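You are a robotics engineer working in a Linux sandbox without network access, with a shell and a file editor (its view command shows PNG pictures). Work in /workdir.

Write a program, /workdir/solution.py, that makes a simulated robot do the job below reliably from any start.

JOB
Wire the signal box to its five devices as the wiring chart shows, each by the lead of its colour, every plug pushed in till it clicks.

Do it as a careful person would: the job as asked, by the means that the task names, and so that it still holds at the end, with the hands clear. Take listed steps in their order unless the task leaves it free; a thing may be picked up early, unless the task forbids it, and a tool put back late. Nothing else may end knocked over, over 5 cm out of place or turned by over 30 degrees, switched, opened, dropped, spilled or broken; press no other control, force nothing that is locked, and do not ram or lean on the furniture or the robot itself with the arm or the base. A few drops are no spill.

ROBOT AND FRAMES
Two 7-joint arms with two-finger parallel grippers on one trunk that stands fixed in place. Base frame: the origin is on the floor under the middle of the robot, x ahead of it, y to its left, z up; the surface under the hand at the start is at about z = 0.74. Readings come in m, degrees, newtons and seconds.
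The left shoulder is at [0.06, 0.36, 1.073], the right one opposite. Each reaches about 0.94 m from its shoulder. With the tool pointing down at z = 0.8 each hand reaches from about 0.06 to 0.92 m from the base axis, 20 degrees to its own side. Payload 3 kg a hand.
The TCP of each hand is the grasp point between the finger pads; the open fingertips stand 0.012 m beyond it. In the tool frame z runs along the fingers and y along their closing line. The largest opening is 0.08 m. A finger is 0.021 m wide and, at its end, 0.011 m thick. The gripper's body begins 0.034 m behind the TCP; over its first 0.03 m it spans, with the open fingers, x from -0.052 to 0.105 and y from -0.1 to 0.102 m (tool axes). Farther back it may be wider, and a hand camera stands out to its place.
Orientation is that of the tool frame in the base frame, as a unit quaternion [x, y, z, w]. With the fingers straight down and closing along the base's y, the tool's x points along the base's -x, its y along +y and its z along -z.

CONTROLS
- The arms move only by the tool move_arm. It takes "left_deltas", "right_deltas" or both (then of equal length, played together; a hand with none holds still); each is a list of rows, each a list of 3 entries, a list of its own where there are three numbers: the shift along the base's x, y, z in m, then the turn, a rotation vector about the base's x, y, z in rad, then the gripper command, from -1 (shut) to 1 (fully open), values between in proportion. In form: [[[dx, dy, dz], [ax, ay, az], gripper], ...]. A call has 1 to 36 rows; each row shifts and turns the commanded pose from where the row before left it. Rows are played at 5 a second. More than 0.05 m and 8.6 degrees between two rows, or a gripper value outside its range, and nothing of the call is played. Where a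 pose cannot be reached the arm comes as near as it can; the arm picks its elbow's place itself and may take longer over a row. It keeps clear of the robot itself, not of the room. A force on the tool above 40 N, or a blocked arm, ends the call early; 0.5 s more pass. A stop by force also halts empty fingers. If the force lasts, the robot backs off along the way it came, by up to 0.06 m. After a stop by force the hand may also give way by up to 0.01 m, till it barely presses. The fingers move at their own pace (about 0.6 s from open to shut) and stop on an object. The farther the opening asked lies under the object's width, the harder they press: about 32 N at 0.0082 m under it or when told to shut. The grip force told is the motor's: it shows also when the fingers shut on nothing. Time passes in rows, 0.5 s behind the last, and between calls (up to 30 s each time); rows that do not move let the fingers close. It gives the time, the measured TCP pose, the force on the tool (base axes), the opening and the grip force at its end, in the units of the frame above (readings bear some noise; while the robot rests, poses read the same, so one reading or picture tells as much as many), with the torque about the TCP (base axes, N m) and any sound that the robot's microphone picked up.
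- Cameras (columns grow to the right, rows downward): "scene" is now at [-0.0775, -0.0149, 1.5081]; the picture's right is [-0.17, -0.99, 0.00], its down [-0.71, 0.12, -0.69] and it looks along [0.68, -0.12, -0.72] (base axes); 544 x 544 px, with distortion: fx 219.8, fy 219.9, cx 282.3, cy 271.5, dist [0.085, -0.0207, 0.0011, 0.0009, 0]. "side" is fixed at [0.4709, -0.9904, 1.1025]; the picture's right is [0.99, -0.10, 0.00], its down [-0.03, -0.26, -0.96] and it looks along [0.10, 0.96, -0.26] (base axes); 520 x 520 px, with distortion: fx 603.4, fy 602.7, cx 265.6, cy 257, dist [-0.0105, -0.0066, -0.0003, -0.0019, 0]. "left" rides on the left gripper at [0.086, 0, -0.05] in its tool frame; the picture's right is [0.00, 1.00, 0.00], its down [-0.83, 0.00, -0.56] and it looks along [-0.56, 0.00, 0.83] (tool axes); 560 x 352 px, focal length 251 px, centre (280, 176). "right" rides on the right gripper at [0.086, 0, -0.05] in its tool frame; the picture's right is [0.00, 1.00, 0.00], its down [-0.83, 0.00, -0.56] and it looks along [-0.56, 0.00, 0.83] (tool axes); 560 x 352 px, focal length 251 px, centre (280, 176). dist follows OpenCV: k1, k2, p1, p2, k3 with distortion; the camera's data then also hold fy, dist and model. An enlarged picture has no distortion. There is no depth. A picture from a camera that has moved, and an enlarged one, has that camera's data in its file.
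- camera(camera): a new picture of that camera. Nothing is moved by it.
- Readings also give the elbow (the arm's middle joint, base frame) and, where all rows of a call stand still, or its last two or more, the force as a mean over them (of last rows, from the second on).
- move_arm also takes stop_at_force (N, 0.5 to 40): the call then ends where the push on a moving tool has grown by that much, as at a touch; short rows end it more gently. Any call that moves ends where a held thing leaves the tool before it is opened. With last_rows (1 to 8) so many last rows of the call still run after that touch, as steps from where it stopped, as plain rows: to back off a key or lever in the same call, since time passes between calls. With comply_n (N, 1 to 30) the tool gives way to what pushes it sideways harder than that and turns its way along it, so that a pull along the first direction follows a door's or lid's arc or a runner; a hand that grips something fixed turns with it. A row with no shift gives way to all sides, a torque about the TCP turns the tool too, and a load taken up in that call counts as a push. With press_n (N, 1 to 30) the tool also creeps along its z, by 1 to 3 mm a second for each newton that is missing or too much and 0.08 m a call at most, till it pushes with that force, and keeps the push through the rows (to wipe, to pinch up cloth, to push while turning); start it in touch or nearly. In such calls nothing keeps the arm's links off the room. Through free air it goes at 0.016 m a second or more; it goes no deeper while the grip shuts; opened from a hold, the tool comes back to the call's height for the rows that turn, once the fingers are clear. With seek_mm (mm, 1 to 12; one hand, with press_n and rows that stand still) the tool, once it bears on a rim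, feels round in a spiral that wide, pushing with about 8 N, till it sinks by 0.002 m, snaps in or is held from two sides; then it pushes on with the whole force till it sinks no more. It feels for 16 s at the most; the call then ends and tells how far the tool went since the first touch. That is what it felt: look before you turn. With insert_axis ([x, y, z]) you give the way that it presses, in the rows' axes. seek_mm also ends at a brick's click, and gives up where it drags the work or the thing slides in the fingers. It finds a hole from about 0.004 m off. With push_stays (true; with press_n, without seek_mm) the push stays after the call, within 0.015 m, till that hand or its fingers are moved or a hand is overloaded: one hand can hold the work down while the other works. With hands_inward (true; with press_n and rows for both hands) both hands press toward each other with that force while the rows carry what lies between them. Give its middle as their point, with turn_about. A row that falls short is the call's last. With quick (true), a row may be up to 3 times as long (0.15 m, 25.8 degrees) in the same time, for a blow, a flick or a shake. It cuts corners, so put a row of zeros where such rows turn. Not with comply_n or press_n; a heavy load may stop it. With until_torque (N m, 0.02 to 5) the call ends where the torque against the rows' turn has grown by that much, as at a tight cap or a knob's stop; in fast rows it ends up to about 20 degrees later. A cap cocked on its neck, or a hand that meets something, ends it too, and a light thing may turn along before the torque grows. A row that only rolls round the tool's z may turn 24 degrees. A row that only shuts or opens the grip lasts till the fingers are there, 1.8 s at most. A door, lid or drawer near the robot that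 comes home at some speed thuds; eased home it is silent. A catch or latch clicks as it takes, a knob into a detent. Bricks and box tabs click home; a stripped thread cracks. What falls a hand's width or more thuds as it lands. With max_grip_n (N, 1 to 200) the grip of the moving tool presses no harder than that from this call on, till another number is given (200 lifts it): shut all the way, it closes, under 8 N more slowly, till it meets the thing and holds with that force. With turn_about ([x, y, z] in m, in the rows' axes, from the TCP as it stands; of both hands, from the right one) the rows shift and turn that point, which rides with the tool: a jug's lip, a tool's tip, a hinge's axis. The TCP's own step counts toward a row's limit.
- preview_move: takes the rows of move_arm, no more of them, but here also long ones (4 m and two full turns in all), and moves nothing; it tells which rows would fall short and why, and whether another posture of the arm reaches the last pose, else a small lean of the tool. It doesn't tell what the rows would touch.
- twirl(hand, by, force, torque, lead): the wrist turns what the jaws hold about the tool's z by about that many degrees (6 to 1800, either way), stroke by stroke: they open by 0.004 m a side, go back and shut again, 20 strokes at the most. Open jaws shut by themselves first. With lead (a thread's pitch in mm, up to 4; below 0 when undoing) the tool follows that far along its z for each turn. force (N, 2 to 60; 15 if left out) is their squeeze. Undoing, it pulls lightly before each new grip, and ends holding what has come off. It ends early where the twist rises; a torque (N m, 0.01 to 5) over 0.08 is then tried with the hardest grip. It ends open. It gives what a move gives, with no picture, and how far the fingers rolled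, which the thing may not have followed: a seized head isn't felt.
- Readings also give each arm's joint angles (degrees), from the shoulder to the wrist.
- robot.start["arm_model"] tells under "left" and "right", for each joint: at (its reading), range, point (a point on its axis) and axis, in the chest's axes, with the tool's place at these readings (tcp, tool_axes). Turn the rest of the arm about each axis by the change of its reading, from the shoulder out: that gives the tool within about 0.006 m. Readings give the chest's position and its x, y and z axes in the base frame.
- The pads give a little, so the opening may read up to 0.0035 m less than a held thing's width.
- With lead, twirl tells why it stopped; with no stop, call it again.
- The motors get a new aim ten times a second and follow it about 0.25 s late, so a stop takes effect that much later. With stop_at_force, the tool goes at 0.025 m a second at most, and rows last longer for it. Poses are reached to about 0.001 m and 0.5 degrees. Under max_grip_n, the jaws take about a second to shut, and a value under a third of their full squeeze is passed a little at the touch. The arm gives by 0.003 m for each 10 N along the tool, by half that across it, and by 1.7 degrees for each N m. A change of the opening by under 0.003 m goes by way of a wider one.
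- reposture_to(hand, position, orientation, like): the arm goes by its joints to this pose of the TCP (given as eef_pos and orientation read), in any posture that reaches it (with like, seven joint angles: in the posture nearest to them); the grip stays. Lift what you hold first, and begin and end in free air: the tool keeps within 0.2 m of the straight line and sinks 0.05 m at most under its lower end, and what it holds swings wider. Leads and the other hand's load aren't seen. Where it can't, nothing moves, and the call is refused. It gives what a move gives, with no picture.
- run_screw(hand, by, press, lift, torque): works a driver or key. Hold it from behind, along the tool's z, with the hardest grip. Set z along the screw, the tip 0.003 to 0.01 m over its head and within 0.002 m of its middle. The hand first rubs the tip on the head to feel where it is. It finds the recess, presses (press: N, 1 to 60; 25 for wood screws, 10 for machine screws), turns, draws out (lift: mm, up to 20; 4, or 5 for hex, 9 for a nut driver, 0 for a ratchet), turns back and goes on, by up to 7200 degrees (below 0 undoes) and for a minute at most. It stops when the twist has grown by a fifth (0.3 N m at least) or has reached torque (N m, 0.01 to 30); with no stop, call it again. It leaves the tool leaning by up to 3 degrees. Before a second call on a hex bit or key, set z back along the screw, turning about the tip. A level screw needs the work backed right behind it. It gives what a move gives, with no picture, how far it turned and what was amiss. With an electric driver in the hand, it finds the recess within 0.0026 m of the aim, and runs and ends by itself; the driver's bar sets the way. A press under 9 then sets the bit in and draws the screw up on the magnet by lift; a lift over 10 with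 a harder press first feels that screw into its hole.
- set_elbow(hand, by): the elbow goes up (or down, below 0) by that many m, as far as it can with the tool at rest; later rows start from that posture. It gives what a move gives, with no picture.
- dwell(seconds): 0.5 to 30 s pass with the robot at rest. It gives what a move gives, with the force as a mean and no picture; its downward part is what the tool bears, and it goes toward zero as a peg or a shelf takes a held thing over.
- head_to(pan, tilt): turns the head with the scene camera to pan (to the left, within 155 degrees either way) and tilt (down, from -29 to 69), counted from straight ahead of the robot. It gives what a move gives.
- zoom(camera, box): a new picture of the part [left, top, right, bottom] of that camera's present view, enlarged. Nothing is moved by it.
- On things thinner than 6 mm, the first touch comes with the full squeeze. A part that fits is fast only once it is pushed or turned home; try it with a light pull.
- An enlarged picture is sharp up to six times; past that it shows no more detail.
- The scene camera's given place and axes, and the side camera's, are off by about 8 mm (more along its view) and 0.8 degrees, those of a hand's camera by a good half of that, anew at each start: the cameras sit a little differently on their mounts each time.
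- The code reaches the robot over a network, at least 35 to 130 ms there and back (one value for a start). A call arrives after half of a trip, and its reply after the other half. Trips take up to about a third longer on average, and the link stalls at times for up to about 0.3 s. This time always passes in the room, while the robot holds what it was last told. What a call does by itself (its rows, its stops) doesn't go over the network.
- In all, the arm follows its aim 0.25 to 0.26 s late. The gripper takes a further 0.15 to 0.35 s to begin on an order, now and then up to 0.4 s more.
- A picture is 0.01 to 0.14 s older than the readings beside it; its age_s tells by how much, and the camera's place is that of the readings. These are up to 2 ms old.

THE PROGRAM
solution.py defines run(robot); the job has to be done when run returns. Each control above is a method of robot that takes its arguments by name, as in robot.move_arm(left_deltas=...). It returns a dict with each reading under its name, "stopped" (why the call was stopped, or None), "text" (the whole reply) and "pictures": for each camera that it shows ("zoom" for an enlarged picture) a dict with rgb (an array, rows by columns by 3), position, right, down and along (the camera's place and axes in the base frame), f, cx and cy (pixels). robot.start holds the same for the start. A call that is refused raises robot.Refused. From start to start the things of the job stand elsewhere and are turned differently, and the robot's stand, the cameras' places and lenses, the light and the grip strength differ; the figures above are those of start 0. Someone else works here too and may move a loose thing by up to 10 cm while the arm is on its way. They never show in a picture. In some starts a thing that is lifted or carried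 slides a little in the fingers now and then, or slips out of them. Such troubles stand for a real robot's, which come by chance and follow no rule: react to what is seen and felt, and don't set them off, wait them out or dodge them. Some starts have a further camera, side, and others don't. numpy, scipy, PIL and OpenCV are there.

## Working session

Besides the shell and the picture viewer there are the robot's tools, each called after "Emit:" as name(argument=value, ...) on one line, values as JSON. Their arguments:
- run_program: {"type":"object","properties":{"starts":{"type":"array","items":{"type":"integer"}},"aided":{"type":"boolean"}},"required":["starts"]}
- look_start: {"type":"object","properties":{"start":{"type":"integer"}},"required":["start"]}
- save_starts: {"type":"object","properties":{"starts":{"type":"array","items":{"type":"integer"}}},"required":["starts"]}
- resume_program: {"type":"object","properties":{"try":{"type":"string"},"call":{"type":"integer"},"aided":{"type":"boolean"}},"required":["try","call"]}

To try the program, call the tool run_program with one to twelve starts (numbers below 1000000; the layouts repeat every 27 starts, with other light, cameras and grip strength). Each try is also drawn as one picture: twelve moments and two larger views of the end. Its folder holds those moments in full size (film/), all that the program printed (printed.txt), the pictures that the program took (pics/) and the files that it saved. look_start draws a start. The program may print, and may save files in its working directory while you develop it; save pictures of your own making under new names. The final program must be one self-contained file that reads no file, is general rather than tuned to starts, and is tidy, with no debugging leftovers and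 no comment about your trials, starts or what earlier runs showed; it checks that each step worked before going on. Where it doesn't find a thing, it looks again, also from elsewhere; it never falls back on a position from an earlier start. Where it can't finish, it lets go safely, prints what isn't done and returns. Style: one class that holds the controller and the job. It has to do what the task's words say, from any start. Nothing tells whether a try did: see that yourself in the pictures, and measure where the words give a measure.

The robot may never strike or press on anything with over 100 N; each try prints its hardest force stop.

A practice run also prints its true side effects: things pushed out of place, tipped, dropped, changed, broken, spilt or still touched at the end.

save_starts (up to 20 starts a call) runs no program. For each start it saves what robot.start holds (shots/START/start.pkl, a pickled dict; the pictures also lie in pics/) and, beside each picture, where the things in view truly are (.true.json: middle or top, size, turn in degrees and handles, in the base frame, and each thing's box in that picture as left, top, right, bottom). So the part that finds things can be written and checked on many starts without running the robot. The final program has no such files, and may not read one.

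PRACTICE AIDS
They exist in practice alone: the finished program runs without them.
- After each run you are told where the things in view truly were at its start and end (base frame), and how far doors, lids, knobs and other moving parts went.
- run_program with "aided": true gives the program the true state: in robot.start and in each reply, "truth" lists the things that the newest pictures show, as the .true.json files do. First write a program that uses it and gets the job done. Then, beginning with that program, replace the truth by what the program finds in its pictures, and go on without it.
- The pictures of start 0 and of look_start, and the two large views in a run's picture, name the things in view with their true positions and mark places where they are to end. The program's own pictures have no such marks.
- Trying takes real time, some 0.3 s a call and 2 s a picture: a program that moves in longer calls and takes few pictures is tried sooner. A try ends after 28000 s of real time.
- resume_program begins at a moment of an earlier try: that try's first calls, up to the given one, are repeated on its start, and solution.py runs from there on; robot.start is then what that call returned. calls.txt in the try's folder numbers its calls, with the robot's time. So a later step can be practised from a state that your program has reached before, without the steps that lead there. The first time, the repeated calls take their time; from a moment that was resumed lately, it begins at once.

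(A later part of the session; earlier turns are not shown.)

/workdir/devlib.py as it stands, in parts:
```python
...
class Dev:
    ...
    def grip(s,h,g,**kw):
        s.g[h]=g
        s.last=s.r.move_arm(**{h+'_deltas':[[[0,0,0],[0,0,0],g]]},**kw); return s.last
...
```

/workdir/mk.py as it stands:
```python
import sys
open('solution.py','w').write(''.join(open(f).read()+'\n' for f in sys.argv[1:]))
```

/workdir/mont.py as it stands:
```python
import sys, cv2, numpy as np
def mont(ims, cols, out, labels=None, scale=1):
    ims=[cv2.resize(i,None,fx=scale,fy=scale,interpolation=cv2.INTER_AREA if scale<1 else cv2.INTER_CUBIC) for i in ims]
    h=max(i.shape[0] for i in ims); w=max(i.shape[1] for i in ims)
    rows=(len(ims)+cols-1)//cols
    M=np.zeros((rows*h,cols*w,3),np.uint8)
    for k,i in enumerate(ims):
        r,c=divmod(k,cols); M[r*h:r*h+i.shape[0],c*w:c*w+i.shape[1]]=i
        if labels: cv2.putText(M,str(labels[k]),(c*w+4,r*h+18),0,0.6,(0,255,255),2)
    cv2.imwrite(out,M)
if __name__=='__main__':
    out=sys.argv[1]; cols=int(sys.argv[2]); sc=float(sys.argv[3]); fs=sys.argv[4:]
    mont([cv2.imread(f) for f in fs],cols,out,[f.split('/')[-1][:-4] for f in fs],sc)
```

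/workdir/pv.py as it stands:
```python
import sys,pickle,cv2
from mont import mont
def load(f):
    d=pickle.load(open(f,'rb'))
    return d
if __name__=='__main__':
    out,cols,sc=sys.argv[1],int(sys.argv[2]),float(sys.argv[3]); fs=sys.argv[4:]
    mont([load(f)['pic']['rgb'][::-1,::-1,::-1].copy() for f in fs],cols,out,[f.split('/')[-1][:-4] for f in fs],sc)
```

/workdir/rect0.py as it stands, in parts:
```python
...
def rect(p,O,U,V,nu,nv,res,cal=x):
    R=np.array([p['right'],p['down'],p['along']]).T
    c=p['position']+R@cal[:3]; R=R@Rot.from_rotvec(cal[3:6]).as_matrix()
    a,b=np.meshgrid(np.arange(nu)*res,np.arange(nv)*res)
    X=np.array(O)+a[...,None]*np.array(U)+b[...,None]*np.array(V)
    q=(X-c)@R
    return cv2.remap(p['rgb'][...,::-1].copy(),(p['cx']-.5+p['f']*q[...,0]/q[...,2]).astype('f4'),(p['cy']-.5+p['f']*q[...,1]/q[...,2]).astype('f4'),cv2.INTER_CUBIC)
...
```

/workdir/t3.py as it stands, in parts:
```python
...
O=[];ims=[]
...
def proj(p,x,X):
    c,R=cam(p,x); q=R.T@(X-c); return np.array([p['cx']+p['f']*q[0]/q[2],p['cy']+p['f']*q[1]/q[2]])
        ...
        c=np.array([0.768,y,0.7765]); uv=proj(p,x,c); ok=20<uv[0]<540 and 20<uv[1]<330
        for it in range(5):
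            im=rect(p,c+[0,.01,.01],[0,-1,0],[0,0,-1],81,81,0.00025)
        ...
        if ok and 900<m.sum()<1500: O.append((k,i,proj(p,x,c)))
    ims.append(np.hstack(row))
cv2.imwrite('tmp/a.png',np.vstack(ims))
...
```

View /workdir/tmp/a.png

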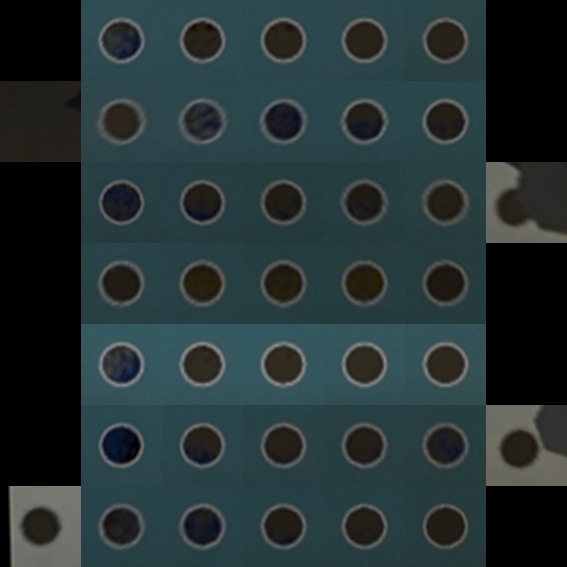

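```bash
cd /workdir; python3 - <<'E'
s=open('t3.py').read()
a=s.index("        for it in range(5):"); b=s.index("    ims.append")
s=s[:a]+'''        im=rect(p,c+[0,.02,.02],[0,-1,0],[0,0,-1],161,161,0.00025)
        g=np.log(im.astype('f4').mean(2)+15)
        K=np.exp(-((rr-5.3)/.5)**2); K/=K.sum(); K2=np.exp(-((rr-3.9)/.6)**2); K-=K2/K2.sum()
        S=cv2.filter2D(g,-1,K); v,u=np.unravel_index(np.argmax(S[40:-40,40:-40]),(81,81)); v+=40;u+=40
        du=(S[v,u-1]-S[v,u+1])/2/(S[v,u-1]-2*S[v,u]+S[v,u+1]); dv=(S[v-1,u]-S[v+1,u])/2/(S[v-1,u]-2*S[v,u]+S[v+1,u])
        c=c+np.array([0,80-u-du,80-v-dv])*0.00025
        row.append(im); print(k,i,S[v,u].round(2),end='; ')
        if ok and S[v,u]>0.2 and 0<i<6: O.append((k,i,proj(p,x,c)))
'''+s[b:]
open('t3.py','w').write(s)
E
python3 t3.py 2>&1 | tail -12
```

```text
/workdir/t3.py:22: RuntimeWarning: invalid value encountered in scalar divide
  du=(S[v,u-1]-S[v,u+1])/2/(S[v,u-1]-2*S[v,u]+S[v,u+1]); dv=(S[v-1,u]-S[v+1,u])/2/(S[v-1,u]-2*S[v,u]+S[v+1,u])
6 0 -0.0; 6 1 0.75; 6 2 0.85; 6 3 0.78; 6 4 0.74; 6 5 0.71; 6 6 -0.0; 7 0 0.07; 7 1 0.56; 7 2 0.54; 7 3 0.81; 7 4 0.82; 7 5 0.83; 7 6 0.0; 8 0 -0.0; 8 1 0.77; 8 2 0.81; 8 3 0.74; 8 4 0.69; 8 5 0.61; 8 6 0.45; 9 0 -0.0; 9 1 0.76; 9 2 0.75; 9 3 0.76; 9 4 0.71; 9 5 0.75; 9 6 -0.0; 10 0 -0.0; 10 1 0.74; 10 2 0.79; 10 3 0.76; 10 4 0.75; 10 5 0.74; 10 6 -0.0; 11 0 -0.0; 11 1 1.11; 11 2 0.79; 11 3 0.73; 11 4 0.73; 11 5 0.66; 11 6 0.77; 12 0 0.79; 12 1 0.73; 12 2 0.83; 12 3 0.81; 12 4 0.76; 12 5 0.73; 12 6 -0.0; 35 [-0.0053 -0.0004 -0.0062  0.0037  0.0052 -0.0029  0.7677 -0.0037  0.7789  0.1729  0.0611  0.0152 -0.0307 -0.0766 -0.1225 -0.2051] [ 0.2104  0.2991 -0.1689] 0.22327780667182853 0.14477221972573773
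6 [[0.44, 0.25], [0.43, 0.19], [0.39, 0.2], [0.4, 0.23], [0.4, 0.17]]
7 [[-0.02, 0.09], [0.01, -0.01], [-0.02, 0.07], [-0.12, 0.15], [-0.02, 0.14]]
8 [[0.05, -0.14], [-0.06, -0.24], [-0.0, -0.27], [0.07, -0.15], [0.05, -0.25]]
9 [[-0.27, -0.18], [-0.25, -0.18], [-0.26, -0.12], [-0.28, 0.09], [-0.43, 0.08]]
10 [[-0.38, 0.2], [-0.39, 0.06], [-0.47, -0.07], [-0.51, -0.13], [-0.56, -0.32]]
11 [[0.11, 0.22], [0.1, 0.03], [0.09, 0.05], [0.15, 0.07], [0.05, -0.05]]
12 [[0.07, 0.01], [0.16, -0.06], [0.18, -0.08], [0.15, -0.02], [0.2, -0.12]]
```

```bash
cd /workdir; python3 pv.py tmp/a.png 2 1 runs/007_start0/p1[4567].pkl
```

```text
(no output)
```

View /workdir/tmp/a.png

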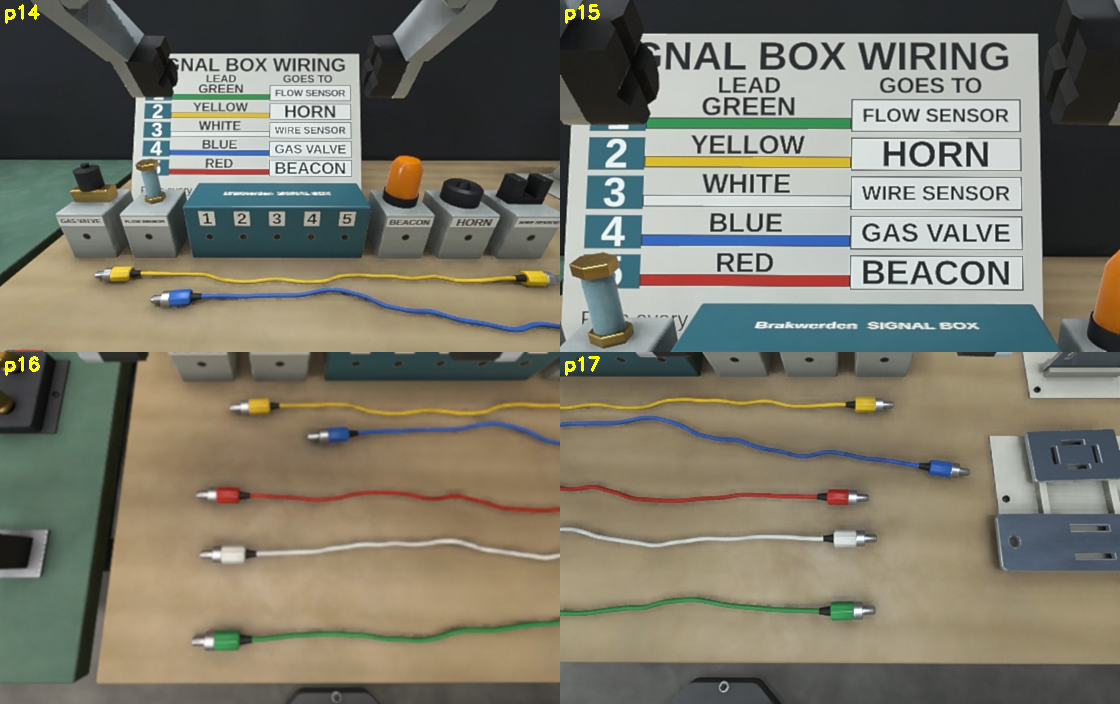

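```bash
cd /workdir; df -h . | tail -1; mkdir -p src; cat > src/a_head.py <<'E'
"""Wire the signal box to its five devices as the wiring chart shows.

Lengths are in metres. A pose is [x, y, z, yaw, roll, pitch] of a TCP in the
bench frame: origin on the table under the box's middle port, x into the socket
face, y to the left, z up. Angles are in degrees; at zero the fingers point
down and close along y, and pitch leans them forward.
"""
import math

import cv2
import numpy as np
from scipy import ndimage, optimize
from scipy.spatial.transform import Rotation

SIDE = {"left": 1, "right": -1}
TABLE_Z = 0.74

# Robot
TOOL_DOWN = np.diag([-1.0, 1.0, -1.0])
FULL_OPENING = 0.08
LENS_PLACE = np.array([0.086, 0.0, -0.05])
LENS_AXES = np.array([[0.0, 1.0, 0.0], [-0.8276, 0.0, -0.5613], [-0.5613, 0.0, 0.8276]]).T
LENS_F, PICTURE_W, PICTURE_H = 251.1, 560, 352
ABOVE_FINGERS = [75, 0, 485, 258]

# Fixture
SOCKET_Z = 0.04
SOCKET_RADIUS = 0.0047
BOX_WIDTH, BOX_HEIGHT = 0.24, 0.086
DEVICE_WIDTH, DEVICE_HEIGHT = 0.062, 0.076
LABEL_Z = (0.0575, 0.0705)

# Hues as (log red/green, log blue/green), counted from the hue of the table's wood
LEAD_HUES = {
    "red": (0.83, 0.18),
    "yellow": (0.04, -0.88),
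    "green": (-0.87, -0.22),
    "blue": (-0.58, 0.77),
    "white": (-0.14, 0.23),
}
BOX_HUE = (-0.73, 0.36)


class CannotFinish(Exception):
    """Something that the job needs cannot be found or done."""


class SignalBoxWiring:
    """Controller and job: find the sockets, read the chart, plug in every lead."""

    def __init__(self, robot):
        self.robot = robot
        self.reading = robot.start
        self.origin = np.array([0.0, 0.0, TABLE_Z])
        self.axes = np.eye(3)
        self.grip = {hand: 1.0 for hand in SIDE}
        self.mount = {hand: np.zeros(6) for hand in SIDE}
        self.wood = {}
        self.ports = []
        self.devices = []
        self.wiring = {}

E
cat > src/b_motion.py <<'E'
    # ------------------------------------------------------------------ motion

    @staticmethod
    def attitude(pose):
        """The tool's axes at a pose, as columns."""
        turn = Rotation.from_euler("ZXY", [pose[3], pose[4], -pose[5]], degrees=True)
        return turn.as_matrix() @ TOOL_DOWN

    def pose(self, hand):
        place = (np.array(self.reading[hand + "_eef_pos"]) - self.origin) @ self.axes
        tool = self.axes.T @ Rotation.from_quat(self.reading[hand + "_orientation"]).as_matrix()
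        yaw, roll, pitch = Rotation.from_matrix(tool @ TOOL_DOWN).as_euler("ZXY", degrees=True)
        return np.array([*place, self.wrist_yaw(yaw), roll, -pitch])

    @staticmethod
    def wrist_yaw(yaw):
        """The same heading, counted so that turning to it does not cross the wrist's stop."""
        return (yaw + 135.0) % 360.0 - 135.0

    def force(self, hand):
        return np.array(self.reading[hand + "_wrist_force"]) @ self.axes

    def opening(self, hand):
        return self.reading[hand + "_gripper_width"]

    def rows(self, hand, path, step, turn):
        """Rows that lead a hand from where it is through the poses of a path."""
        rows, here = [], self.pose(hand)
        for goal in path:
            change = np.asarray(goal, float) - here
            count = math.ceil(max(np.linalg.norm(change[:3]) / step, np.linalg.norm(change[3:]) / turn, 1))
            for _ in range(count):
                there = here + change / count
                spin = Rotation.from_matrix(self.attitude(there) @ self.attitude(here).T).as_rotvec()
                rows.append([(self.axes @ change[:3] / count).tolist(), (self.axes @ spin).tolist(), self.grip[hand]])
                here = there
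        return rows

    def still(self, hand, count):
        return [[[0.0, 0.0, 0.0], [0.0, 0.0, 0.0], self.grip[hand]]] * count

    def row_sets(self, paths, step, turn, rest=0):
        sets = {hand: self.rows(hand, path, step, turn) for hand, path in paths.items()}
        length = max(map(len, sets.values())) + rest
        return {hand + "_deltas": rows + self.still(hand, length - len(rows)) for hand, rows in sets.items()}

    def move(self, paths, step=0.04, turn=7.5, rest=0, **options):
        """Play the hands' paths together. True if nothing stopped them and they arrived."""
        sets = self.row_sets(paths, step, turn, rest)
        for first in range(0, max(map(len, sets.values())), 36):
            self.reading = self.robot.move_arm(**{key: rows[first:first + 36] for key, rows in sets.items()}, **options)
            if self.reading["stopped"]:
                return False
        misses = [self.pose(hand) - path[-1] for hand, path in paths.items()]
        return all(np.linalg.norm(miss[:3]) < 0.006 and np.linalg.norm(miss[3:]) < 3.0 for miss in misses)

    def reaches(self, paths):
        """Whether the hands could follow these paths from where they are."""
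        try:
            answer = self.robot.preview_move(**self.row_sets(paths, 0.15, 30.0))
        except self.robot.Refused:
            return False
        return "fall short" not in answer["text"]

    def set_opening(self, hand, width):
        self.grip[hand] = 2.0 * width / FULL_OPENING - 1.0

    def jaws(self, hand, width, **options):
        self.set_opening(hand, width)
        self.reading = self.robot.move_arm(**{hand + "_deltas": self.still(hand, 1)}, **options)

E
cat > src/c_camera.py <<'E'
    # ---------------------------------------------------------------- pictures

    def picture(self, hand, box=None):
        reply = self.robot.zoom(camera=hand, box=box) if box else self.robot.camera(camera=hand)
        return dict(reply["pictures"]["zoom" if box else hand], hand=hand)

    def picture_of(self, hand, target, radius):
        """An enlarged picture that shows a ball of this radius round a point."""
        pose = self.pose(hand)
        seen = ((np.asarray(target) - pose[:3]) @ self.attitude(pose) - LENS_PLACE - LENS_AXES @ self.mount[hand][:3]) @ LENS_AXES
        size = np.array([PICTURE_W, PICTURE_H])
        half = size / 2 * np.clip(LENS_F * radius / seen[2] / (PICTURE_H / 2), 1 / 6, 0.95)
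        middle = np.clip(size / 2 + LENS_F * seen[:2] / seen[2], half, size - half)
        return self.picture(hand, [int(round(edge)) for edge in (*(middle - half), *(middle + half))])

    def viewpoint(self, target, distance, angles):
        """The pose from which the hand's camera sees a target clear of the fingers."""
        tool = self.attitude([0, 0, 0, *angles])
        sight = tool @ LENS_AXES @ [0.0, -0.14, 0.99]
        return np.array([*(np.asarray(target) - distance * sight - tool @ LENS_PLACE), *angles])

    def lens(self, view, mount=None):
        """Place and axes of a picture's camera in the bench frame, its mounting error taken out."""
        mount = self.mount[view["hand"]] if mount is None else mount
        axes = np.array([view["right"], view["down"], view["along"]]).T
        place = (view["position"] + axes @ mount[:3] - self.origin) @ self.axes
        return place, self.axes.T @ axes @ cv2.Rodrigues(mount[3:])[0]

    def project(self, view, points, lens=None):
        """Pixel indices (column, row) of points."""
        place, axes = lens or self.lens(view)
        seen = (np.asarray(points) - place) @ axes
        return view["f"] * seen[..., :2] / np.maximum(seen[..., 2:], 1e-3) + [view["cx"] - 0.5, view["cy"] - 0.5]

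    def unwarp(self, view, points):
        """The picture sampled at a grid of points, and which of them it covers."""
        pixels = self.project(view, points).astype(np.float32)
        covered = np.all((pixels >= 0) & (pixels <= [PICTURE_W - 1, PICTURE_H - 1]), axis=-1)
        return cv2.remap(view["rgb"], pixels, None, cv2.INTER_CUBIC, borderMode=cv2.BORDER_REPLICATE), covered

    @staticmethod
    def grid(xs, ys, zs):
        """Points of an axis-aligned plane; one of the three is a single value."""
        return np.stack(np.meshgrid(xs, ys, zs, indexing="ij"), axis=-1).squeeze()

    def learn_wood(self, view):
        """Note the table's colour as this camera shows it; all hues are counted from it."""
        hue, saturation, value = cv2.split(cv2.cvtColor(view["rgb"], cv2.COLOR_RGB2HSV))
        wooden = (hue > 4) & (hue < 34) & (saturation > 30) & (saturation < 160) & (value > 60)
        if wooden.mean() < 0.05:
            raise CannotFinish("the table is not in sight")
        self.wood[view["hand"]] = np.median(view["rgb"][wooden], axis=0)

    def hues(self, rgb, hand):
        """Hue (two numbers) and brightness of each pixel, both relative to the table."""
        level = np.log((cv2.GaussianBlur(rgb.astype(np.float32), (0, 0), 0.7) + 4) / (self.wood[hand] + 4))
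        return level[..., [0, 2]] - level[..., [1]], np.exp(level.max(axis=-1))

    @staticmethod
    def likeness(hues, hue):
        """From 0 to 1: how much each pixel has this hue rather than the table's or another."""
        hue = np.array(hue) / np.dot(hue, hue)
        along, across = hues @ hue, np.abs(hues @ [-hue[1], hue[0]])
        return np.clip((along - 0.3) / 0.25, 0, 1) * np.clip((0.5 - across / np.maximum(along, 0.3)) / 0.2, 0, 1)

E
cat > src/d_fixture.py <<'E'
    # ------------------------------------------------------- fixture and chart

    def set_frame(self, origin, yaw):
        """Move the bench frame to an origin and heading given in the present one."""
        self.origin = self.origin + self.axes @ origin
        self.axes = self.axes @ Rotation.from_euler("z", yaw).as_matrix()

    def find_box(self):
        """Set the bench frame roughly from the foot of the signal box's face."""
        xs, ys = np.arange(0.4, 1.0, 0.002), np.arange(-0.6, 0.6, 0.002)
        for x, y in ((0.56, 0.0), (0.64, -0.12), (0.48, 0.12)):
            self.move({hand: [[x, y + 0.19 * side, 0.36, 0, 0, -10]] for hand, side in SIDE.items()}, rest=2)
            feet = []
            for hand in SIDE:
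                view = self.picture(hand)
                self.learn_wood(view)
                rgb, covered = self.unwarp(view, self.grid(xs, ys, 0.0))
                hues, _ = self.hues(rgb, hand)
                teal = covered & (self.likeness(hues, BOX_HUE) > 0.5) & (hues[..., 1] > 0.22)
                feet.append(self.box_foot(ndimage.binary_opening(teal, iterations=3), xs, ys))
            feet = [foot for foot in feet if foot and abs(foot[2] - BOX_WIDTH) < 0.03]
            if feet:
                middle, yaw, _ = min(feet, key=lambda foot: abs(foot[2] - BOX_WIDTH))
                self.set_frame(middle, yaw)
                return
        raise CannotFinish("the signal box was not found")

    @staticmethod
    def box_foot(teal, xs, ys):
        """Middle, heading and length of the straight near edge of the largest teal patch."""
        labels, count = ndimage.label(teal)
        if not count:
            return None
        patch = labels == np.argmax(np.bincount(labels.ravel())[1:]) + 1
        columns = np.flatnonzero(patch.any(axis=0))
        x, y = xs[patch.argmax(axis=0)[columns]], ys[columns]
        votes = [(slope, np.sort(x - slope * y)[len(x) // 4]) for slope in np.arange(-0.35, 0.35, 0.01)]
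        near = max((np.abs(x - slope * y - offset) < 0.004 for slope, offset in votes), key=np.sum)
        if near.sum() < 30:
            return None
        slope, offset = np.polyfit(y[near], x[near], 1)
        middle = (y[near].min() + y[near].max()) / 2
        return np.array([offset + slope * middle, middle, 0.0]), -math.atan(slope), np.ptp(y[near]) * math.hypot(1, slope)

    def socket_marks(self, view):
        """The sockets in a picture, dark discs in bright rings: (y, on the box, pixel) of each."""
        cell = 0.0004
        ys, zs = np.arange(-0.5, 0.5, cell), np.arange(SOCKET_Z - 0.026, SOCKET_Z + 0.026, cell)
        rgb, covered = self.unwarp(view, self.grid(0.0, ys, zs))
        level = np.log(rgb.astype(np.float32).mean(axis=-1) + 15)
        offsets = np.mgrid[-20:21, -20:21] * cell
        radius, angle = np.hypot(*offsets), np.arctan2(*offsets)
        ring = np.exp(-((radius - SOCKET_RADIUS - 0.0006) / 0.0005) ** 2)
        disc = np.exp(-((radius - SOCKET_RADIUS + 0.0008) / 0.0006) ** 2)
        response = cv2.filter2D(level, -1, ring / ring.sum() - disc / disc.sum())
        inside = ndimage.minimum_filter(covered, 41, mode="constant")
        peaks = (response == ndimage.maximum_filter(response, 41)) & (response > 0.2) & inside
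        sector = ((angle + math.pi) * 4 / math.pi).astype(int).ravel() % 8
        hues, _ = self.hues(rgb, view["hand"])
        marks = []
        for i, j in zip(*np.nonzero(peaks)):
            patch = level[i - 20:i + 21, j - 20:j + 21]
            outer, inner = (np.bincount(sector, (weight * patch).ravel()) / np.bincount(sector, weight.ravel())
                            for weight in (ring, disc))
            if (outer - inner).min() < 0.4 * response[i, j]:
                continue
            di, dj = ((a - c) / (2 * (a - 2 * b + c)) for a, b, c in (response[i - 1:i + 2, j], response[i, j - 1:j + 2]))
            point = [0.0, ys[i] + di * cell, zs[j] + dj * cell]
            on_box = np.median(hues[i - 20:i + 21, j - 20:j + 21, 0][radius > 0.008]) < BOX_HUE[0] / 2 - 0.05
            marks.append((point[1], on_box, self.project(view, point)))
        return marks

    def socket_views(self, hand, shift):
        """Pictures of the socket row from five attitudes; the first shows this side's devices."""
        side, views = SIDE[hand], []
        for y, radius, angles in ((0.26, 0.105, (0, 0, 30)), (0.1, 0.12, (-30, 0, 20)), (0.02, 0.1, (-10, 25, 38)),
                                  (0.02, 0.1, (-10, -25, 25)), (0.02, 0.1, (0, 0, 0))):
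            target = [0.0, side * (y + shift), SOCKET_Z + 0.01]
            pose = self.viewpoint(target, 0.27 + shift, (side * angles[0], side * angles[1], angles[2]))
            self.move({hand: [pose], self.other(hand): [self.parking(self.other(hand))]}, rest=2)
            views.append(self.picture_of(hand, target, radius + shift))
        return views

    def map_sockets(self):
        """Find the ten sockets, and with them the exact bench frame and both cameras' mounting errors."""
        views = []
        for shift in (0.0, 0.03):
            for hand in SIDE:
                views += self.socket_views(hand, shift)
            if self.adjust(views) and self.adjust(views):
                return views
        raise CannotFinish("five ports and five devices were not found")

    def adjust(self, views):
        """Bundle adjustment of the socket row, the bench frame and the camera mounts."""
        marks = sorted(((*mark, view) for view in views for mark in self.socket_marks(view)), key=lambda mark: -mark[0])
        if not marks:
            return False
        rough = np.array([mark[0] for mark in marks])
        socket = np.r_[0, np.cumsum(np.diff(rough) < -0.018)]
        seen = np.bincount(socket)

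        def misses(state):
            face, slope, height = state[12:15]
            mounts = dict(zip(SIDE, (state[:6], state[6:12])))
            lenses = {id(view): self.lens(view, mounts[view["hand"]]) for view in views}
            pixels = [self.project(view, [face + slope * y, y, height], lenses[id(view)]) - pixel
                      for (_, _, pixel, view), y in zip(marks, state[15:][socket])]
            prior = np.r_[state[:12] / np.tile([0.005] * 3 + [0.01] * 3, 2),
                          (height + self.origin[2] - TABLE_Z - SOCKET_Z) / 0.001]
            return np.r_[np.ravel(pixels) / 0.5, prior]

        start = np.r_[self.mount["left"], self.mount["right"], 0, 0, SOCKET_Z, np.bincount(socket, rough) / seen]
        fit = optimize.least_squares(misses, start, loss="soft_l1", x_scale=0.001)
        ys = fit.x[15:]
        error = np.bincount(socket, np.linalg.norm(fit.fun[:2 * len(marks)].reshape(-1, 2), axis=1)) / seen
        on_box = np.bincount(socket, [mark[1] for mark in marks]) / seen > 0.5
        ports, devices = ys[on_box & (error < 5)], ys[~on_box & (error < 5)]
        if len(ports) != 5 or len(devices) != 5:
            return False
        self.mount = dict(zip(SIDE, (fit.x[:6], fit.x[6:12])))
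        face, slope, height = fit.x[12:15]
        self.set_frame([face + slope * ports[2], ports[2], height - SOCKET_Z], -math.atan(slope))
        self.ports, self.devices = list(ports - ports[2]), list(devices - ports[2])
        return True

    @staticmethod
    def other(hand):
        return "left" if hand == "right" else "right"

    @staticmethod
    def lookout(hand):
        """The pose from which a hand's camera sees its half of the table."""
        return np.array([-0.14, -0.05 + 0.22 * SIDE[hand], 0.31, 0, 0, -18])

    @staticmethod
    def parking(hand):
        """A pose out of the other arm's way."""
        return np.array([-0.24, -0.03 + 0.45 * SIDE[hand], 0.33, 0, 0, -10])

E
cat > src/dev.py <<'E'

import pickle, time, traceback
class Dev(SignalBoxWiring):
    calls=0
    def __init__(self, robot):
        super().__init__(robot)
        self.t0=time.time(); self.shots=[]; self.tag=''
    def state(self):
        return dict(origin=self.origin,axes=self.axes,mount=self.mount,wood=dict(self.wood),ports=self.ports,devices=self.devices,wiring=self.wiring)
    def picture(self,hand,box=None):
        v=super().picture(hand,box)
        import inspect
        who=[f.function for f in inspect.stack()[1:5]]
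        self.shots.append(dict({k:x for k,x in v.items() if k!='rgb'},state=self.state(),who=who,pose=self.pose(hand),clock=self.reading['clock'],opening=self.opening(hand),truth=self.reading.get('truth')))
        pickle.dump(self.shots,open('shots.pkl','wb'))
        return v
    def move(self,paths,*a,**k):
        ok=super().move(paths,*a,**k)
        if not ok: print('   move not ok',self.reading['clock'],{h:(self.pose(h)-p[-1]).round(4).tolist() for h,p in paths.items()},(self.reading['stopped'] or '')[:110])
        return ok
E
cat > e1.py <<'E'
def run(robot):
    d=Dev(robot)
    try:
        d.find_box(); print('box',d.origin.round(4),np.degrees(d.axes[1,0]).round(2))
        d.map_sockets(); print('box',d.origin.round(4),np.degrees(d.axes[1,0]).round(2),np.round(d.ports,4),np.round(d.devices,4))
        print({h:np.round(m*1000,1).tolist() for h,m in d.mount.items()})
    except CannotFinish as e: print(e)
    T=[0.2,0.03,0.16]
    d.move({'right':[d.viewpoint(T,0.48,(0,0,25))]},rest=2); d.picture_of('right',T,0.17)
    d.move({h:[d.lookout(h)] for h in SIDE},rest=2)
    for h in SIDE: d.picture(h,ABOVE_FINGERS)
    print(d.reading['left_joint angles'],d.reading['right_joint angles'],time.time()-d.t0)
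E
python3 mk.py src/[a-d]_*.py src/dev.py e1.py; python3 -c "import solution"
```

```text
/dev/vda        252G  1.6G   80G   2% /
```

Emit:
run_program(starts=[6,8,13,20,23,24])

```text
start 6: the program ran to its end; ended at 62 s after 48 calls; force stops 0; side effects: none; picture: runs/008_start6/film.png
truly, at the start (base frame, m): blue lead middle [0.638, -0.006, 0.743]; blue plug middle [0.634, 0.26, 0.749], turned -179.0 degrees; blue plug middle [0.642, -0.273, 0.749], turned 1.0 degrees; green lead middle [0.497, -0.039, 0.744]; green plug middle [0.506, 0.227, 0.748], turned -3.0 degrees; green plug middle [0.483, -0.305, 0.748], turned 177.0 degrees; red lead middle [0.555, 0.048, 0.744]; red plug middle [0.537, 0.312, 0.748], turned -178.0 degrees; red plug middle [0.585, -0.216, 0.748], turned 7.0 degrees; yellow lead middle [0.743, 0.034, 0.743]; yellow plug middle [0.743, 0.3, 0.749], turned 0.0 degrees; yellow plug middle [0.742, -0.233, 0.749], turned 180.0 degrees; white lead middle [0.595, -0.103, 0.745]; white plug middle [0.622, 0.159, 0.748], turned -177.0 degrees; white plug middle [0.557, -0.365, 0.748], turned -1.0 degrees; setting torch middle [0.57, 0.554, 0.803], turned -90.0 degrees
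truly, at the end (base frame, m): blue lead middle [0.638, -0.006, 0.743]; blue plug middle [0.634, 0.26, 0.749], turned -179.0 degrees; blue plug middle [0.642, -0.273, 0.749], turned 1.0 degrees; green lead middle [0.497, -0.039, 0.744]; green plug middle [0.506, 0.227, 0.748], turned -3.0 degrees; green plug middle [0.483, -0.305, 0.748], turned 177.0 degrees; red lead middle [0.555, 0.048, 0.744]; red plug middle [0.537, 0.312, 0.748], turned -178.0 degrees; red plug middle [0.585, -0.216, 0.748], turned 7.0 degrees; yellow lead middle [0.743, 0.034, 0.743]; yellow plug middle [0.743, 0.3, 0.749], turned 0.0 degrees; yellow plug middle [0.742, -0.233, 0.749], turned 180.0 degrees; white lead middle [0.595, -0.103, 0.745]; white plug middle [0.622, 0.159, 0.748], turned -177.0 degrees; white plug middle [0.557, -0.365, 0.748], turned -1.0 degrees; setting torch middle [0.57, 0.554, 0.803], turned -90.0 degrees
box [0.7803 0.031  0.74  ] -0.06
five ports and five devices were not found
[-18.5, 26.1, 39.5, 89.9, -10.0, 86.6, 22.4] [-20.7, 23.7, 37.6, 92.4, -9.5, 86.1, 19.0] 81.32268571853638

start 8: the program ran to its end; ended at 37 s after 28 calls; force stops 0; side effects: none; picture: runs/008_start8/film.png
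truly, at the start (base frame, m): blue lead middle [0.625, -0.239, 0.744]; blue plug middle [0.632, 0.027, 0.748], turned 178.0 degrees; blue plug middle [0.625, -0.506, 0.748], turned -1.0 degrees; green lead middle [0.415, -0.055, 0.744]; green plug middle [0.412, 0.212, 0.748], turned 0.0 degrees; green plug middle [0.413, -0.321, 0.748], turned -180.0 degrees; red lead middle [0.531, -0.143, 0.743]; red plug middle [0.517, 0.123, 0.749], turned -177.0 degrees; red plug middle [0.545, -0.409, 0.749], turned -177.0 degrees; yellow lead middle [0.612, -0.136, 0.743]; yellow plug middle [0.621, 0.13, 0.749], turned -3.0 degrees; yellow plug middle [0.604, -0.403, 0.749], turned 178.0 degrees; white lead middle [0.459, -0.212, 0.744]; white plug middle [0.437, 0.054, 0.748], turned 4.0 degrees; white plug middle [0.475, -0.478, 0.748], turned -176.0 degrees; long foot plate middle [0.468, -0.635, 0.757], turned -90.0 degrees
truly, at the end (base frame, m): blue lead middle [0.625, -0.239, 0.744]; blue plug middle [0.632, 0.027, 0.748], turned 178.0 degrees; blue plug middle [0.625, -0.506, 0.748], turned -1.0 degrees; green lead middle [0.415, -0.055, 0.744]; green plug middle [0.412, 0.212, 0.748], turned 0.0 degrees; green plug middle [0.413, -0.321, 0.748], turned -180.0 degrees; red lead middle [0.531, -0.143, 0.743]; red plug middle [0.517, 0.123, 0.749], turned -177.0 degrees; red plug middle [0.545, -0.409, 0.749], turned -177.0 degrees; yellow lead middle [0.612, -0.136, 0.743]; yellow plug middle [0.621, 0.13, 0.749], turned -3.0 degrees; yellow plug middle [0.604, -0.403, 0.749], turned 178.0 degrees; white lead middle [0.459, -0.212, 0.744]; white plug middle [0.437, 0.054, 0.748], turned 4.0 degrees; white plug middle [0.475, -0.478, 0.748], turned -176.0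 degrees; setting torch middle [0.47, 0.454, 0.803], turned -90.0 degrees
box [ 0.6706 -0.091   0.74  ] 0.37
box [ 0.6671 -0.08    0.7399] -0.09 [ 0.0922  0.0461  0.     -0.046  -0.0921] [ 0.2604  0.1752 -0.175  -0.26   -0.3449]
{'left': [-0.8, 2.4, 2.6, 2.3, 3.8, -0.0], 'right': [-1.7, 2.7, -9.1, 6.6, 5.4, 7.1]}
   move not ok 36.7 {'left': [-0.0023, -0.0007, 0.0019, 0.1402, -0.3395, 0.0546], 'right': [-0.0015, 0.0011, 0.0065, -0.2707, 0.0599, 0.1677]} 
[-1.6, 9.9, 30.5, 108.4, 4.0, 78.7, 28.0] [-35.7, -3.2, 36.4, 121.2, 2.2, 79.2, -0.1] 50.279799938201904

start 13: the program ran to its end; ended at 35 s after 28 calls; force stops 0; side effects: none; picture: runs/008_start13/film.png
truly, at the start (base frame, m): blue lead middle [0.68, -0.152, 0.744]; blue plug middle [0.636, 0.105, 0.749], turned 21.0 degrees; blue plug middle [0.676, -0.418, 0.748], turned -178.0 degrees; green lead middle [0.473, 0.007, 0.744]; green plug middle [0.475, 0.274, 0.748], turned -1.0 degrees; green plug middle [0.465, -0.259, 0.748], turned 179.0 degrees; red lead middle [0.621, -0.005, 0.745]; red plug middle [0.574, 0.256, 0.748], turned -169.0 degrees; red plug middle [0.7, -0.255, 0.749], turned 26.0 degrees; yellow lead middle [0.663, -0.077, 0.743]; yellow plug middle [0.677, 0.189, 0.749], turned -1.0 degrees; yellow plug middle [0.654, -0.344, 0.749], turned 179.0 degrees; white lead middle [0.529, -0.089, 0.744]; white plug middle [0.507, 0.177, 0.748], turned 4.0 degrees; white plug middle [0.546, -0.355, 0.748], turned -176.0 degrees; setting torch middle [0.52, 0.504, 0.803], turned -90.0 degrees
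truly, at the end (base frame, m): blue lead middle [0.68, -0.152, 0.744]; blue plug middle [0.636, 0.105, 0.749], turned 21.0 degrees; blue plug middle [0.676, -0.418, 0.748], turned -178.0 degrees; green lead middle [0.473, 0.007, 0.744]; green plug middle [0.475, 0.274, 0.748], turned -1.0 degrees; green plug middle [0.465, -0.259, 0.748], turned 179.0 degrees; red lead middle [0.621, -0.005, 0.745]; red plug middle [0.574, 0.256, 0.748], turned -169.0 degrees; red plug middle [0.7, -0.255, 0.749], turned 26.0 degrees; yellow lead middle [0.663, -0.077, 0.743]; yellow plug middle [0.677, 0.189, 0.749], turned -1.0 degrees; yellow plug middle [0.654, -0.344, 0.749], turned 179.0 degrees; white lead middle [0.529, -0.089, 0.744]; white plug middle [0.507, 0.177, 0.748], turned 4.0 degrees; white plug middle [0.546, -0.355, 0.748], turned -176.0 degrees; setting torch middle [0.52, 0.504, 0.803], turned -90.0 degrees
box [ 0.7218 -0.023   0.74  ] 0.13
box [ 0.7183 -0.0301  0.7402] -0.01 [ 0.0921  0.046   0.     -0.046  -0.092 ] [ 0.2601  0.1751 -0.1749 -0.26   -0.3451]
{'left': [1.2, -1.7, -8.8, -9.5, -1.5, 1.2], 'right': [0.4, 2.4, 1.8, 1.4, -3.5, 3.5]}
   move not ok 35.0 {'left': [-0.0013, 0.001, -0.0025, 0.0317, -0.1132, -0.1896], 'right': [-0.0058, 0.002, 0.0003, -0.022, 0.2264, 0.1679]} 
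[-2.5, 15.0, 25.7, 101.8, 0.7, 81.4, 23.1] [-12.3, 6.7, 19.2, 111.1, 0.1, 80.3, 7.0] 49.32386302947998

start 20: the program ran to its end; ended at 71 s after 48 calls; force stops 0; side effects: none; picture: runs/008_start20/film.png
truly, at the start (base frame, m): blue lead middle [0.585, -0.067, 0.743]; blue plug middle [0.548, 0.197, 0.749], turned 7.0 degrees; blue plug middle [0.62, -0.331, 0.749], turned 7.0 degrees; green lead middle [0.395, 0.072, 0.744]; green plug middle [0.402, 0.339, 0.748], turned -2.0 degrees; green plug middle [0.381, -0.194, 0.748], turned 178.0 degrees; red lead middle [0.511, 0.094, 0.743]; red plug middle [0.546, 0.357, 0.749], turned 174.0 degrees; red plug middle [0.48, -0.17, 0.749], turned -7.0 degrees; yellow lead middle [0.533, 0.078, 0.745]; yellow plug middle [0.497, 0.338, 0.748], turned 178.0 degrees; yellow plug middle [0.577, -0.182, 0.748], turned 6.0 degrees; white lead middle [0.452, -0.002, 0.744]; white plug middle [0.446, 0.265, 0.748], turned 1.0 degrees; white plug middle [0.452, -0.268, 0.748], turned -179.0 degrees; short top plate middle [0.562, -0.485, 0.757], turned -88.0 degrees
truly, at the end (base frame, m): blue lead middle [0.585, -0.067, 0.743]; blue plug middle [0.548, 0.197, 0.749], turned 7.0 degrees; blue plug middle [0.62, -0.331, 0.749], turned 7.0 degrees; green lead middle [0.395, 0.072, 0.744]; green plug middle [0.402, 0.339, 0.748], turned -2.0 degrees; green plug middle [0.381, -0.194, 0.748], turned 178.0 degrees; red lead middle [0.511, 0.094, 0.743]; red plug middle [0.546, 0.357, 0.749], turned 174.0 degrees; red plug middle [0.48, -0.17, 0.749], turned -7.0 degrees; yellow lead middle [0.533, 0.078, 0.745]; yellow plug middle [0.497, 0.338, 0.748], turned 178.0 degrees; yellow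 plug middle [0.577, -0.182, 0.748], turned 6.0 degrees; white lead middle [0.452, -0.002, 0.744]; white plug middle [0.446, 0.265, 0.748], turned 1.0 degrees; white plug middle [0.452, -0.268, 0.748], turned -179.0 degrees; short top plate middle [0.562, -0.485, 0.757], turned -88.0 degrees
box [0.6762 0.067  0.74  ] 0.11
box [0.6673 0.0696 0.7399] 0.04 [ 0.0921  0.046   0.     -0.046  -0.092 ] [ 0.2602  0.1752 -0.175  -0.26   -0.3451]
{'left': [-3.3, -2.6, -4.4, 1.6, 1.6, 0.8], 'right': [-3.6, 0.8, 0.4, 2.5, 0.3, -7.8]}
[-83.8, -32.6, 85.9, 116.7, 31.4, 87.9, -11.1] [-96.6, -4.6, 112.2, 116.7, 8.9, 79.1, 11.9] 90.33045053482056

start 23: the program ran to its end; ended at 63 s after 48 calls; force stops 0; side effects: none; picture: runs/008_start23/film.png
truly, at the start (base frame, m): blue lead middle [0.609, -0.115, 0.745]; blue plug middle [0.589, 0.142, 0.748], turned 166.0 degrees; blue plug middle [0.667, -0.37, 0.748], turned -4.0 degrees; green lead middle [0.431, -0.032, 0.744]; green plug middle [0.427, 0.235, 0.748], turned 0.0 degrees; green plug middle [0.43, -0.298, 0.748], turned -180.0 degrees; red lead middle [0.644, -0.129, 0.744]; red plug middle [0.686, 0.132, 0.748], turned -4.0 degrees; red plug middle [0.606, -0.39, 0.748], turned 174.0 degrees; yellow lead middle [0.671, -0.028, 0.743]; yellow plug middle [0.667, 0.229, 0.749], turned -12.0 degrees; yellow plug middle [0.645, -0.273, 0.749], turned -35.0 degrees; white lead middle [0.537, 0.058, 0.744]; white plug middle [0.581, 0.321, 0.748], turned -10.0 degrees; white plug middle [0.489, -0.204, 0.748], turned 170.0 degrees; setting torch middle [0.52, 0.554, 0.803], turned -90.0 degrees
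truly, at the end (base frame, m): blue lead middle [0.609, -0.115, 0.745]; blue plug middle [0.589, 0.142, 0.748], turned 166.0 degrees; blue plug middle [0.667, -0.37, 0.748], turned -4.0 degrees; green lead middle [0.431, -0.032, 0.744]; green plug middle [0.427, 0.235, 0.748], turned 0.0 degrees; green plug middle [0.43, -0.298, 0.748], turned -180.0 degrees; red lead middle [0.644, -0.129, 0.744]; red plug middle [0.686, 0.132, 0.748], turned -4.0 degrees; red plug middle [0.606, -0.39, 0.748], turned 174.0 degrees; yellow lead middle [0.671, -0.028, 0.743]; yellow plug middle [0.667, 0.229, 0.749], turned -12.0 degrees; yellow plug middle [0.645, -0.273, 0.749], turned -35.0 degrees; white lead middle [0.537, 0.058, 0.744]; white plug middle [0.581, 0.321, 0.748], turned -10.0 degrees; white plug middle [0.489, -0.204, 0.748], turned 170.0 degrees; short top plate middle [0.612, -0.535, 0.757], turned -88.0 degrees
box [0.7223 0.017  0.74  ] 0.44
five ports and five devices were not found
[-28.9, 17.0, 50.2, 104.3, -6.2, 81.5, 24.2] [-28.8, 12.4, 42.1, 106.9, -4.2, 81.4, 14.9] 84.86195015907288

start 24: the program ran to its end; ended at 65 s after 48 calls; force stops 0; side effects: none; picture: runs/008_start24/film.png
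truly, at the start (base frame, m): blue lead middle [0.703, -0.202, 0.745]; blue plug middle [0.732, 0.06, 0.748], turned 179.0 degrees; blue plug middle [0.657, -0.463, 0.748], turned -9.0 degrees; green lead middle [0.494, -0.203, 0.744]; green plug middle [0.501, 0.063, 0.748], turned -2.0 degrees; green plug middle [0.482, -0.469, 0.748], turned 178.0 degrees; red lead middle [0.688, -0.052, 0.744]; red plug middle [0.637, 0.208, 0.748], turned 12.0 degrees; red plug middle [0.727, -0.314, 0.748], turned -174.0 degrees; yellow lead middle [0.682, -0.087, 0.746]; yellow plug middle [0.677, 0.178, 0.748], turned -9.0 degrees; yellow plug middle [0.685, -0.352, 0.748], turned 178.0 degrees; white lead middle [0.559, -0.103, 0.744]; white plug middle [0.543, 0.163, 0.748], turned 3.0 degrees; white plug middle [0.569, -0.37, 0.748], turned -177.0 degrees; setting torch middle [0.57, 0.454, 0.803], turned -90.0 degrees
truly, at the end (base frame, m): blue lead middle [0.703, -0.202, 0.745]; blue plug middle [0.732, 0.06, 0.748], turned 179.0 degrees; blue plug middle [0.657, -0.463, 0.748], turned -9.0 degrees; green lead middle [0.494, -0.203, 0.744]; green plug middle [0.501, 0.063, 0.748], turned -2.0 degrees; green plug middle [0.482, -0.469, 0.748], turned 178.0 degrees; red lead middle [0.688, -0.052, 0.744]; red plug middle [0.637, 0.208, 0.748], turned 12.0 degrees; red plug middle [0.727, -0.314, 0.748], turned -174.0 degrees; yellow lead middle [0.682, -0.087, 0.746]; yellow plug middle [0.677, 0.178, 0.748], turned -9.0 degrees; yellow plug middle [0.685, -0.352, 0.748], turned 178.0 degrees; white lead middle [0.559, -0.103, 0.744]; white plug middle [0.543, 0.163, 0.748], turned 3.0 degrees; white plug middle [0.569, -0.37, 0.748], turned -177.0 degrees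; short top plate middle [0.662, -0.635, 0.757], turned -88.0 degrees
box [ 0.7773 -0.079   0.74  ] -0.66
five ports and five devices were not found
[-9.0, 34.8, 43.4, 79.8, -13.8, 89.5, 33.9] [-23.4, 18.8, 27.9, 96.5, -7.1, 84.9, 6.7] 83.00904703140259
```

```bash
cd /workdir
cat > off.py <<'E'
import pickle,glob,cv2,numpy as np,importlib,os,re,json
np.set_printoptions(precision=4,suppress=True,linewidth=170)
import subprocess
subprocess.run('cat src/[a-z]_*.py > tmp/sol.py',shell=True)
import sys; sys.path.insert(0,'tmp')
from sol import *
class R: start={}
def load(run):
    shots=pickle.load(open(f'runs/{run}/shots.pkl','rb'))
    fs=sorted(f for f in glob.glob(f'runs/{run}/pics/*.png') if not os.path.basename(f).startswith('000_'))
    fs.sort(key=lambda f:int(os.path.basename(f).split('_')[0]))
    fs=fs[len(fs)-len(shots):] if len(fs)>len(shots) else fs
    for s,f in zip(shots,fs): s['rgb']=cv2.imread(f)[...,::-1].copy(); s['file']=f
    return shots
def job(shot):
    j=SignalBoxWiring(R)
    for k,v in shot['state'].items(): setattr(j,k,v)
    return j
def up(v): return v['rgb'][::-1,::-1,::-1].copy()
E
cat > t4.py <<'E'
from off import *
from mont import mont
for run in ['008_start6','008_start23','008_start24']:
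    S=load(run); V=[s for s in S if 'socket_views' in s['who']]
    j=job(V[0]); print(run)
    for v in V[:10]:
        print(v['hand'],v['pose'].round(2),[(round(m[0],3),int(m[1])) for m in j.socket_marks(v)].__repr__().replace('np.float64',''))
mont([up(v) for v in V[:10]],5,'tmp/a.png',scale=0.6)
E
python3 t4.py
```

```text
008_start6
left [-0.12  0.26  0.2  -0.59 -0.18 29.91] [((0.16), 0), ((0.248), 0)]
left [ -0.09   0.15   0.22 -29.69   0.12  19.75] [((-0.075), 1), ((-0.026), 1), ((0.024), 1), ((0.072), 1), ((0.16), 0), ((0.249), 0)]
left [ -0.15  -0.01   0.17 -10.09  25.24  38.44] [((-0.106), 1), ((-0.058), 1), ((-0.011), 1), ((0.036), 1), ((0.083), 1), ((0.167), 0)]
left [ -0.1    0.11   0.2  -10.18 -25.21  24.96] [((-0.206), 0), ((-0.182), 0), ((-0.118), 1), ((-0.069), 1), ((-0.021), 1), ((0.027), 1), ((0.075), 1)]
left [-0.03  0.02  0.24  0.28  0.11 -0.11] []
right [-0.13 -0.26  0.2   0.11  0.22 29.66] [((-0.362), 0), ((-0.27), 0), ((-0.191), 0), ((-0.177), 0), ((-0.153), 0)]
right [-0.08 -0.15  0.22 30.05 -0.14 20.12] [((-0.2), 0), ((-0.161), 0), ((-0.041), 1), ((0.01), 1), ((0.061), 1), ((0.112), 0), ((0.204), 0)]
right [ -0.15   0.01   0.17  10.09 -25.01  38.07] [((-0.108), 1), ((-0.058), 1), ((-0.008), 1), ((0.041), 1), ((0.091), 1)]
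right [-0.1  -0.1   0.2   9.95 24.92 24.83] [((-0.102), 1), ((-0.051), 1), ((-0.0), 1), ((0.05), 1), ((0.101), 1), ((0.191), 0)]
right [-0.03 -0.02  0.24  0.05  0.34 -0.11] []
008_start23
left [-0.12  0.26  0.2  -0.19  0.05 29.8 ] [((0.183), 0), ((0.271), 0)]
left [ -0.08   0.15   0.22 -29.73  -0.01  20.  ] [((-0.176), 0), ((-0.089), 1), ((-0.042), 1), ((0.006), 1), ((0.053), 1), ((0.101), 1), ((0.186), 0)]
left [ -0.15  -0.01   0.17 -10.36  24.97  38.1 ] [((-0.085), 1), ((-0.037), 1), ((0.01), 1), ((0.058), 1), ((0.105), 1)]
left [ -0.1    0.11   0.2   -9.85 -24.66  24.57] [((-0.178), 0), ((-0.09), 1), ((-0.042), 1), ((0.006), 1), ((0.054), 1), ((0.102), 1)]
left [-0.03  0.02  0.24  0.13 -0.46  0.11] [((-0.089), 0), ((-0.039), 1), ((0.01), 1), ((0.059), 1), ((0.108), 0)]
right [-0.12 -0.26  0.2  -0.2  -0.42 29.66] [((-0.347), 0), ((-0.257), 0), ((-0.182), 0), ((-0.169), 0), ((-0.146), 0)]
right [-0.08 -0.15  0.22 29.97  0.15 20.1 ] [((-0.264), 0), ((-0.186), 0), ((-0.173), 0), ((-0.149), 0), ((-0.086), 1), ((-0.038), 1), ((0.01), 1), ((0.058), 1), ((0.189), 0)]
right [ -0.15   0.01   0.17  10.18 -25.1   38.08] [((-0.181), 0), ((-0.158), 0), ((-0.095), 1), ((-0.047), 1), ((0.0), 1), ((0.047), 1), ((0.094), 1)]
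right [-0.1  -0.11  0.2   9.78 24.85 24.79] [((-0.15), 0), ((-0.086), 1), ((-0.038), 1), ((0.009), 1), ((0.057), 1), ((0.104), 1), ((0.189), 0)]
right [-0.03 -0.02  0.24 -0.1   0.23  0.23] []
008_start24
left [-0.13  0.26  0.2   0.04 -0.07 30.02] [((0.167), 0)]
left [ -0.08   0.15   0.22 -30.29  -0.    19.82] [((-0.203), 0), ((-0.115), 0), ((-0.066), 1), ((-0.016), 1), ((0.034), 1), ((0.085), 1)]
left [-0.15 -0.01  0.17 -9.74 25.03 38.14] [((-0.101), 1), ((-0.052), 1), ((-0.002), 1), ((0.048), 1)]
left [ -0.1    0.1    0.19 -10.12 -24.86  25.05] [((-0.193), 0), ((-0.105), 1), ((-0.056), 1), ((-0.006), 1), ((0.044), 1)]
left [-0.04  0.02  0.24 -0.27 -1.14  0.93] [((-0.104), 1), ((-0.054), 1)]
right [-0.12 -0.26  0.2   0.32 -0.38 30.02] [((-0.353), 0), ((-0.264), 0), ((-0.174), 0)]
right [-0.09 -0.15  0.22 29.72  0.02 20.12] [((-0.193), 0), ((-0.179), 0), ((-0.156), 0), ((-0.091), 1), ((-0.041), 1), ((0.008), 1), ((0.058), 1), ((0.108), 1), ((0.198), 0)]
right [ -0.15   0.01   0.17  10.21 -24.95  38.03] [((-0.188), 0), ((-0.1), 1), ((-0.051), 1), ((-0.002), 1), ((0.047), 1), ((0.096), 1)]
right [-0.1  -0.1   0.2  10.12 24.88 24.6 ] [((-0.096), 1), ((-0.046), 1), ((0.003), 1), ((0.053), 1), ((0.103), 1), ((0.193), 0)]
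right [-0.03 -0.02  0.24 -0.26  0.    0.34] []
```

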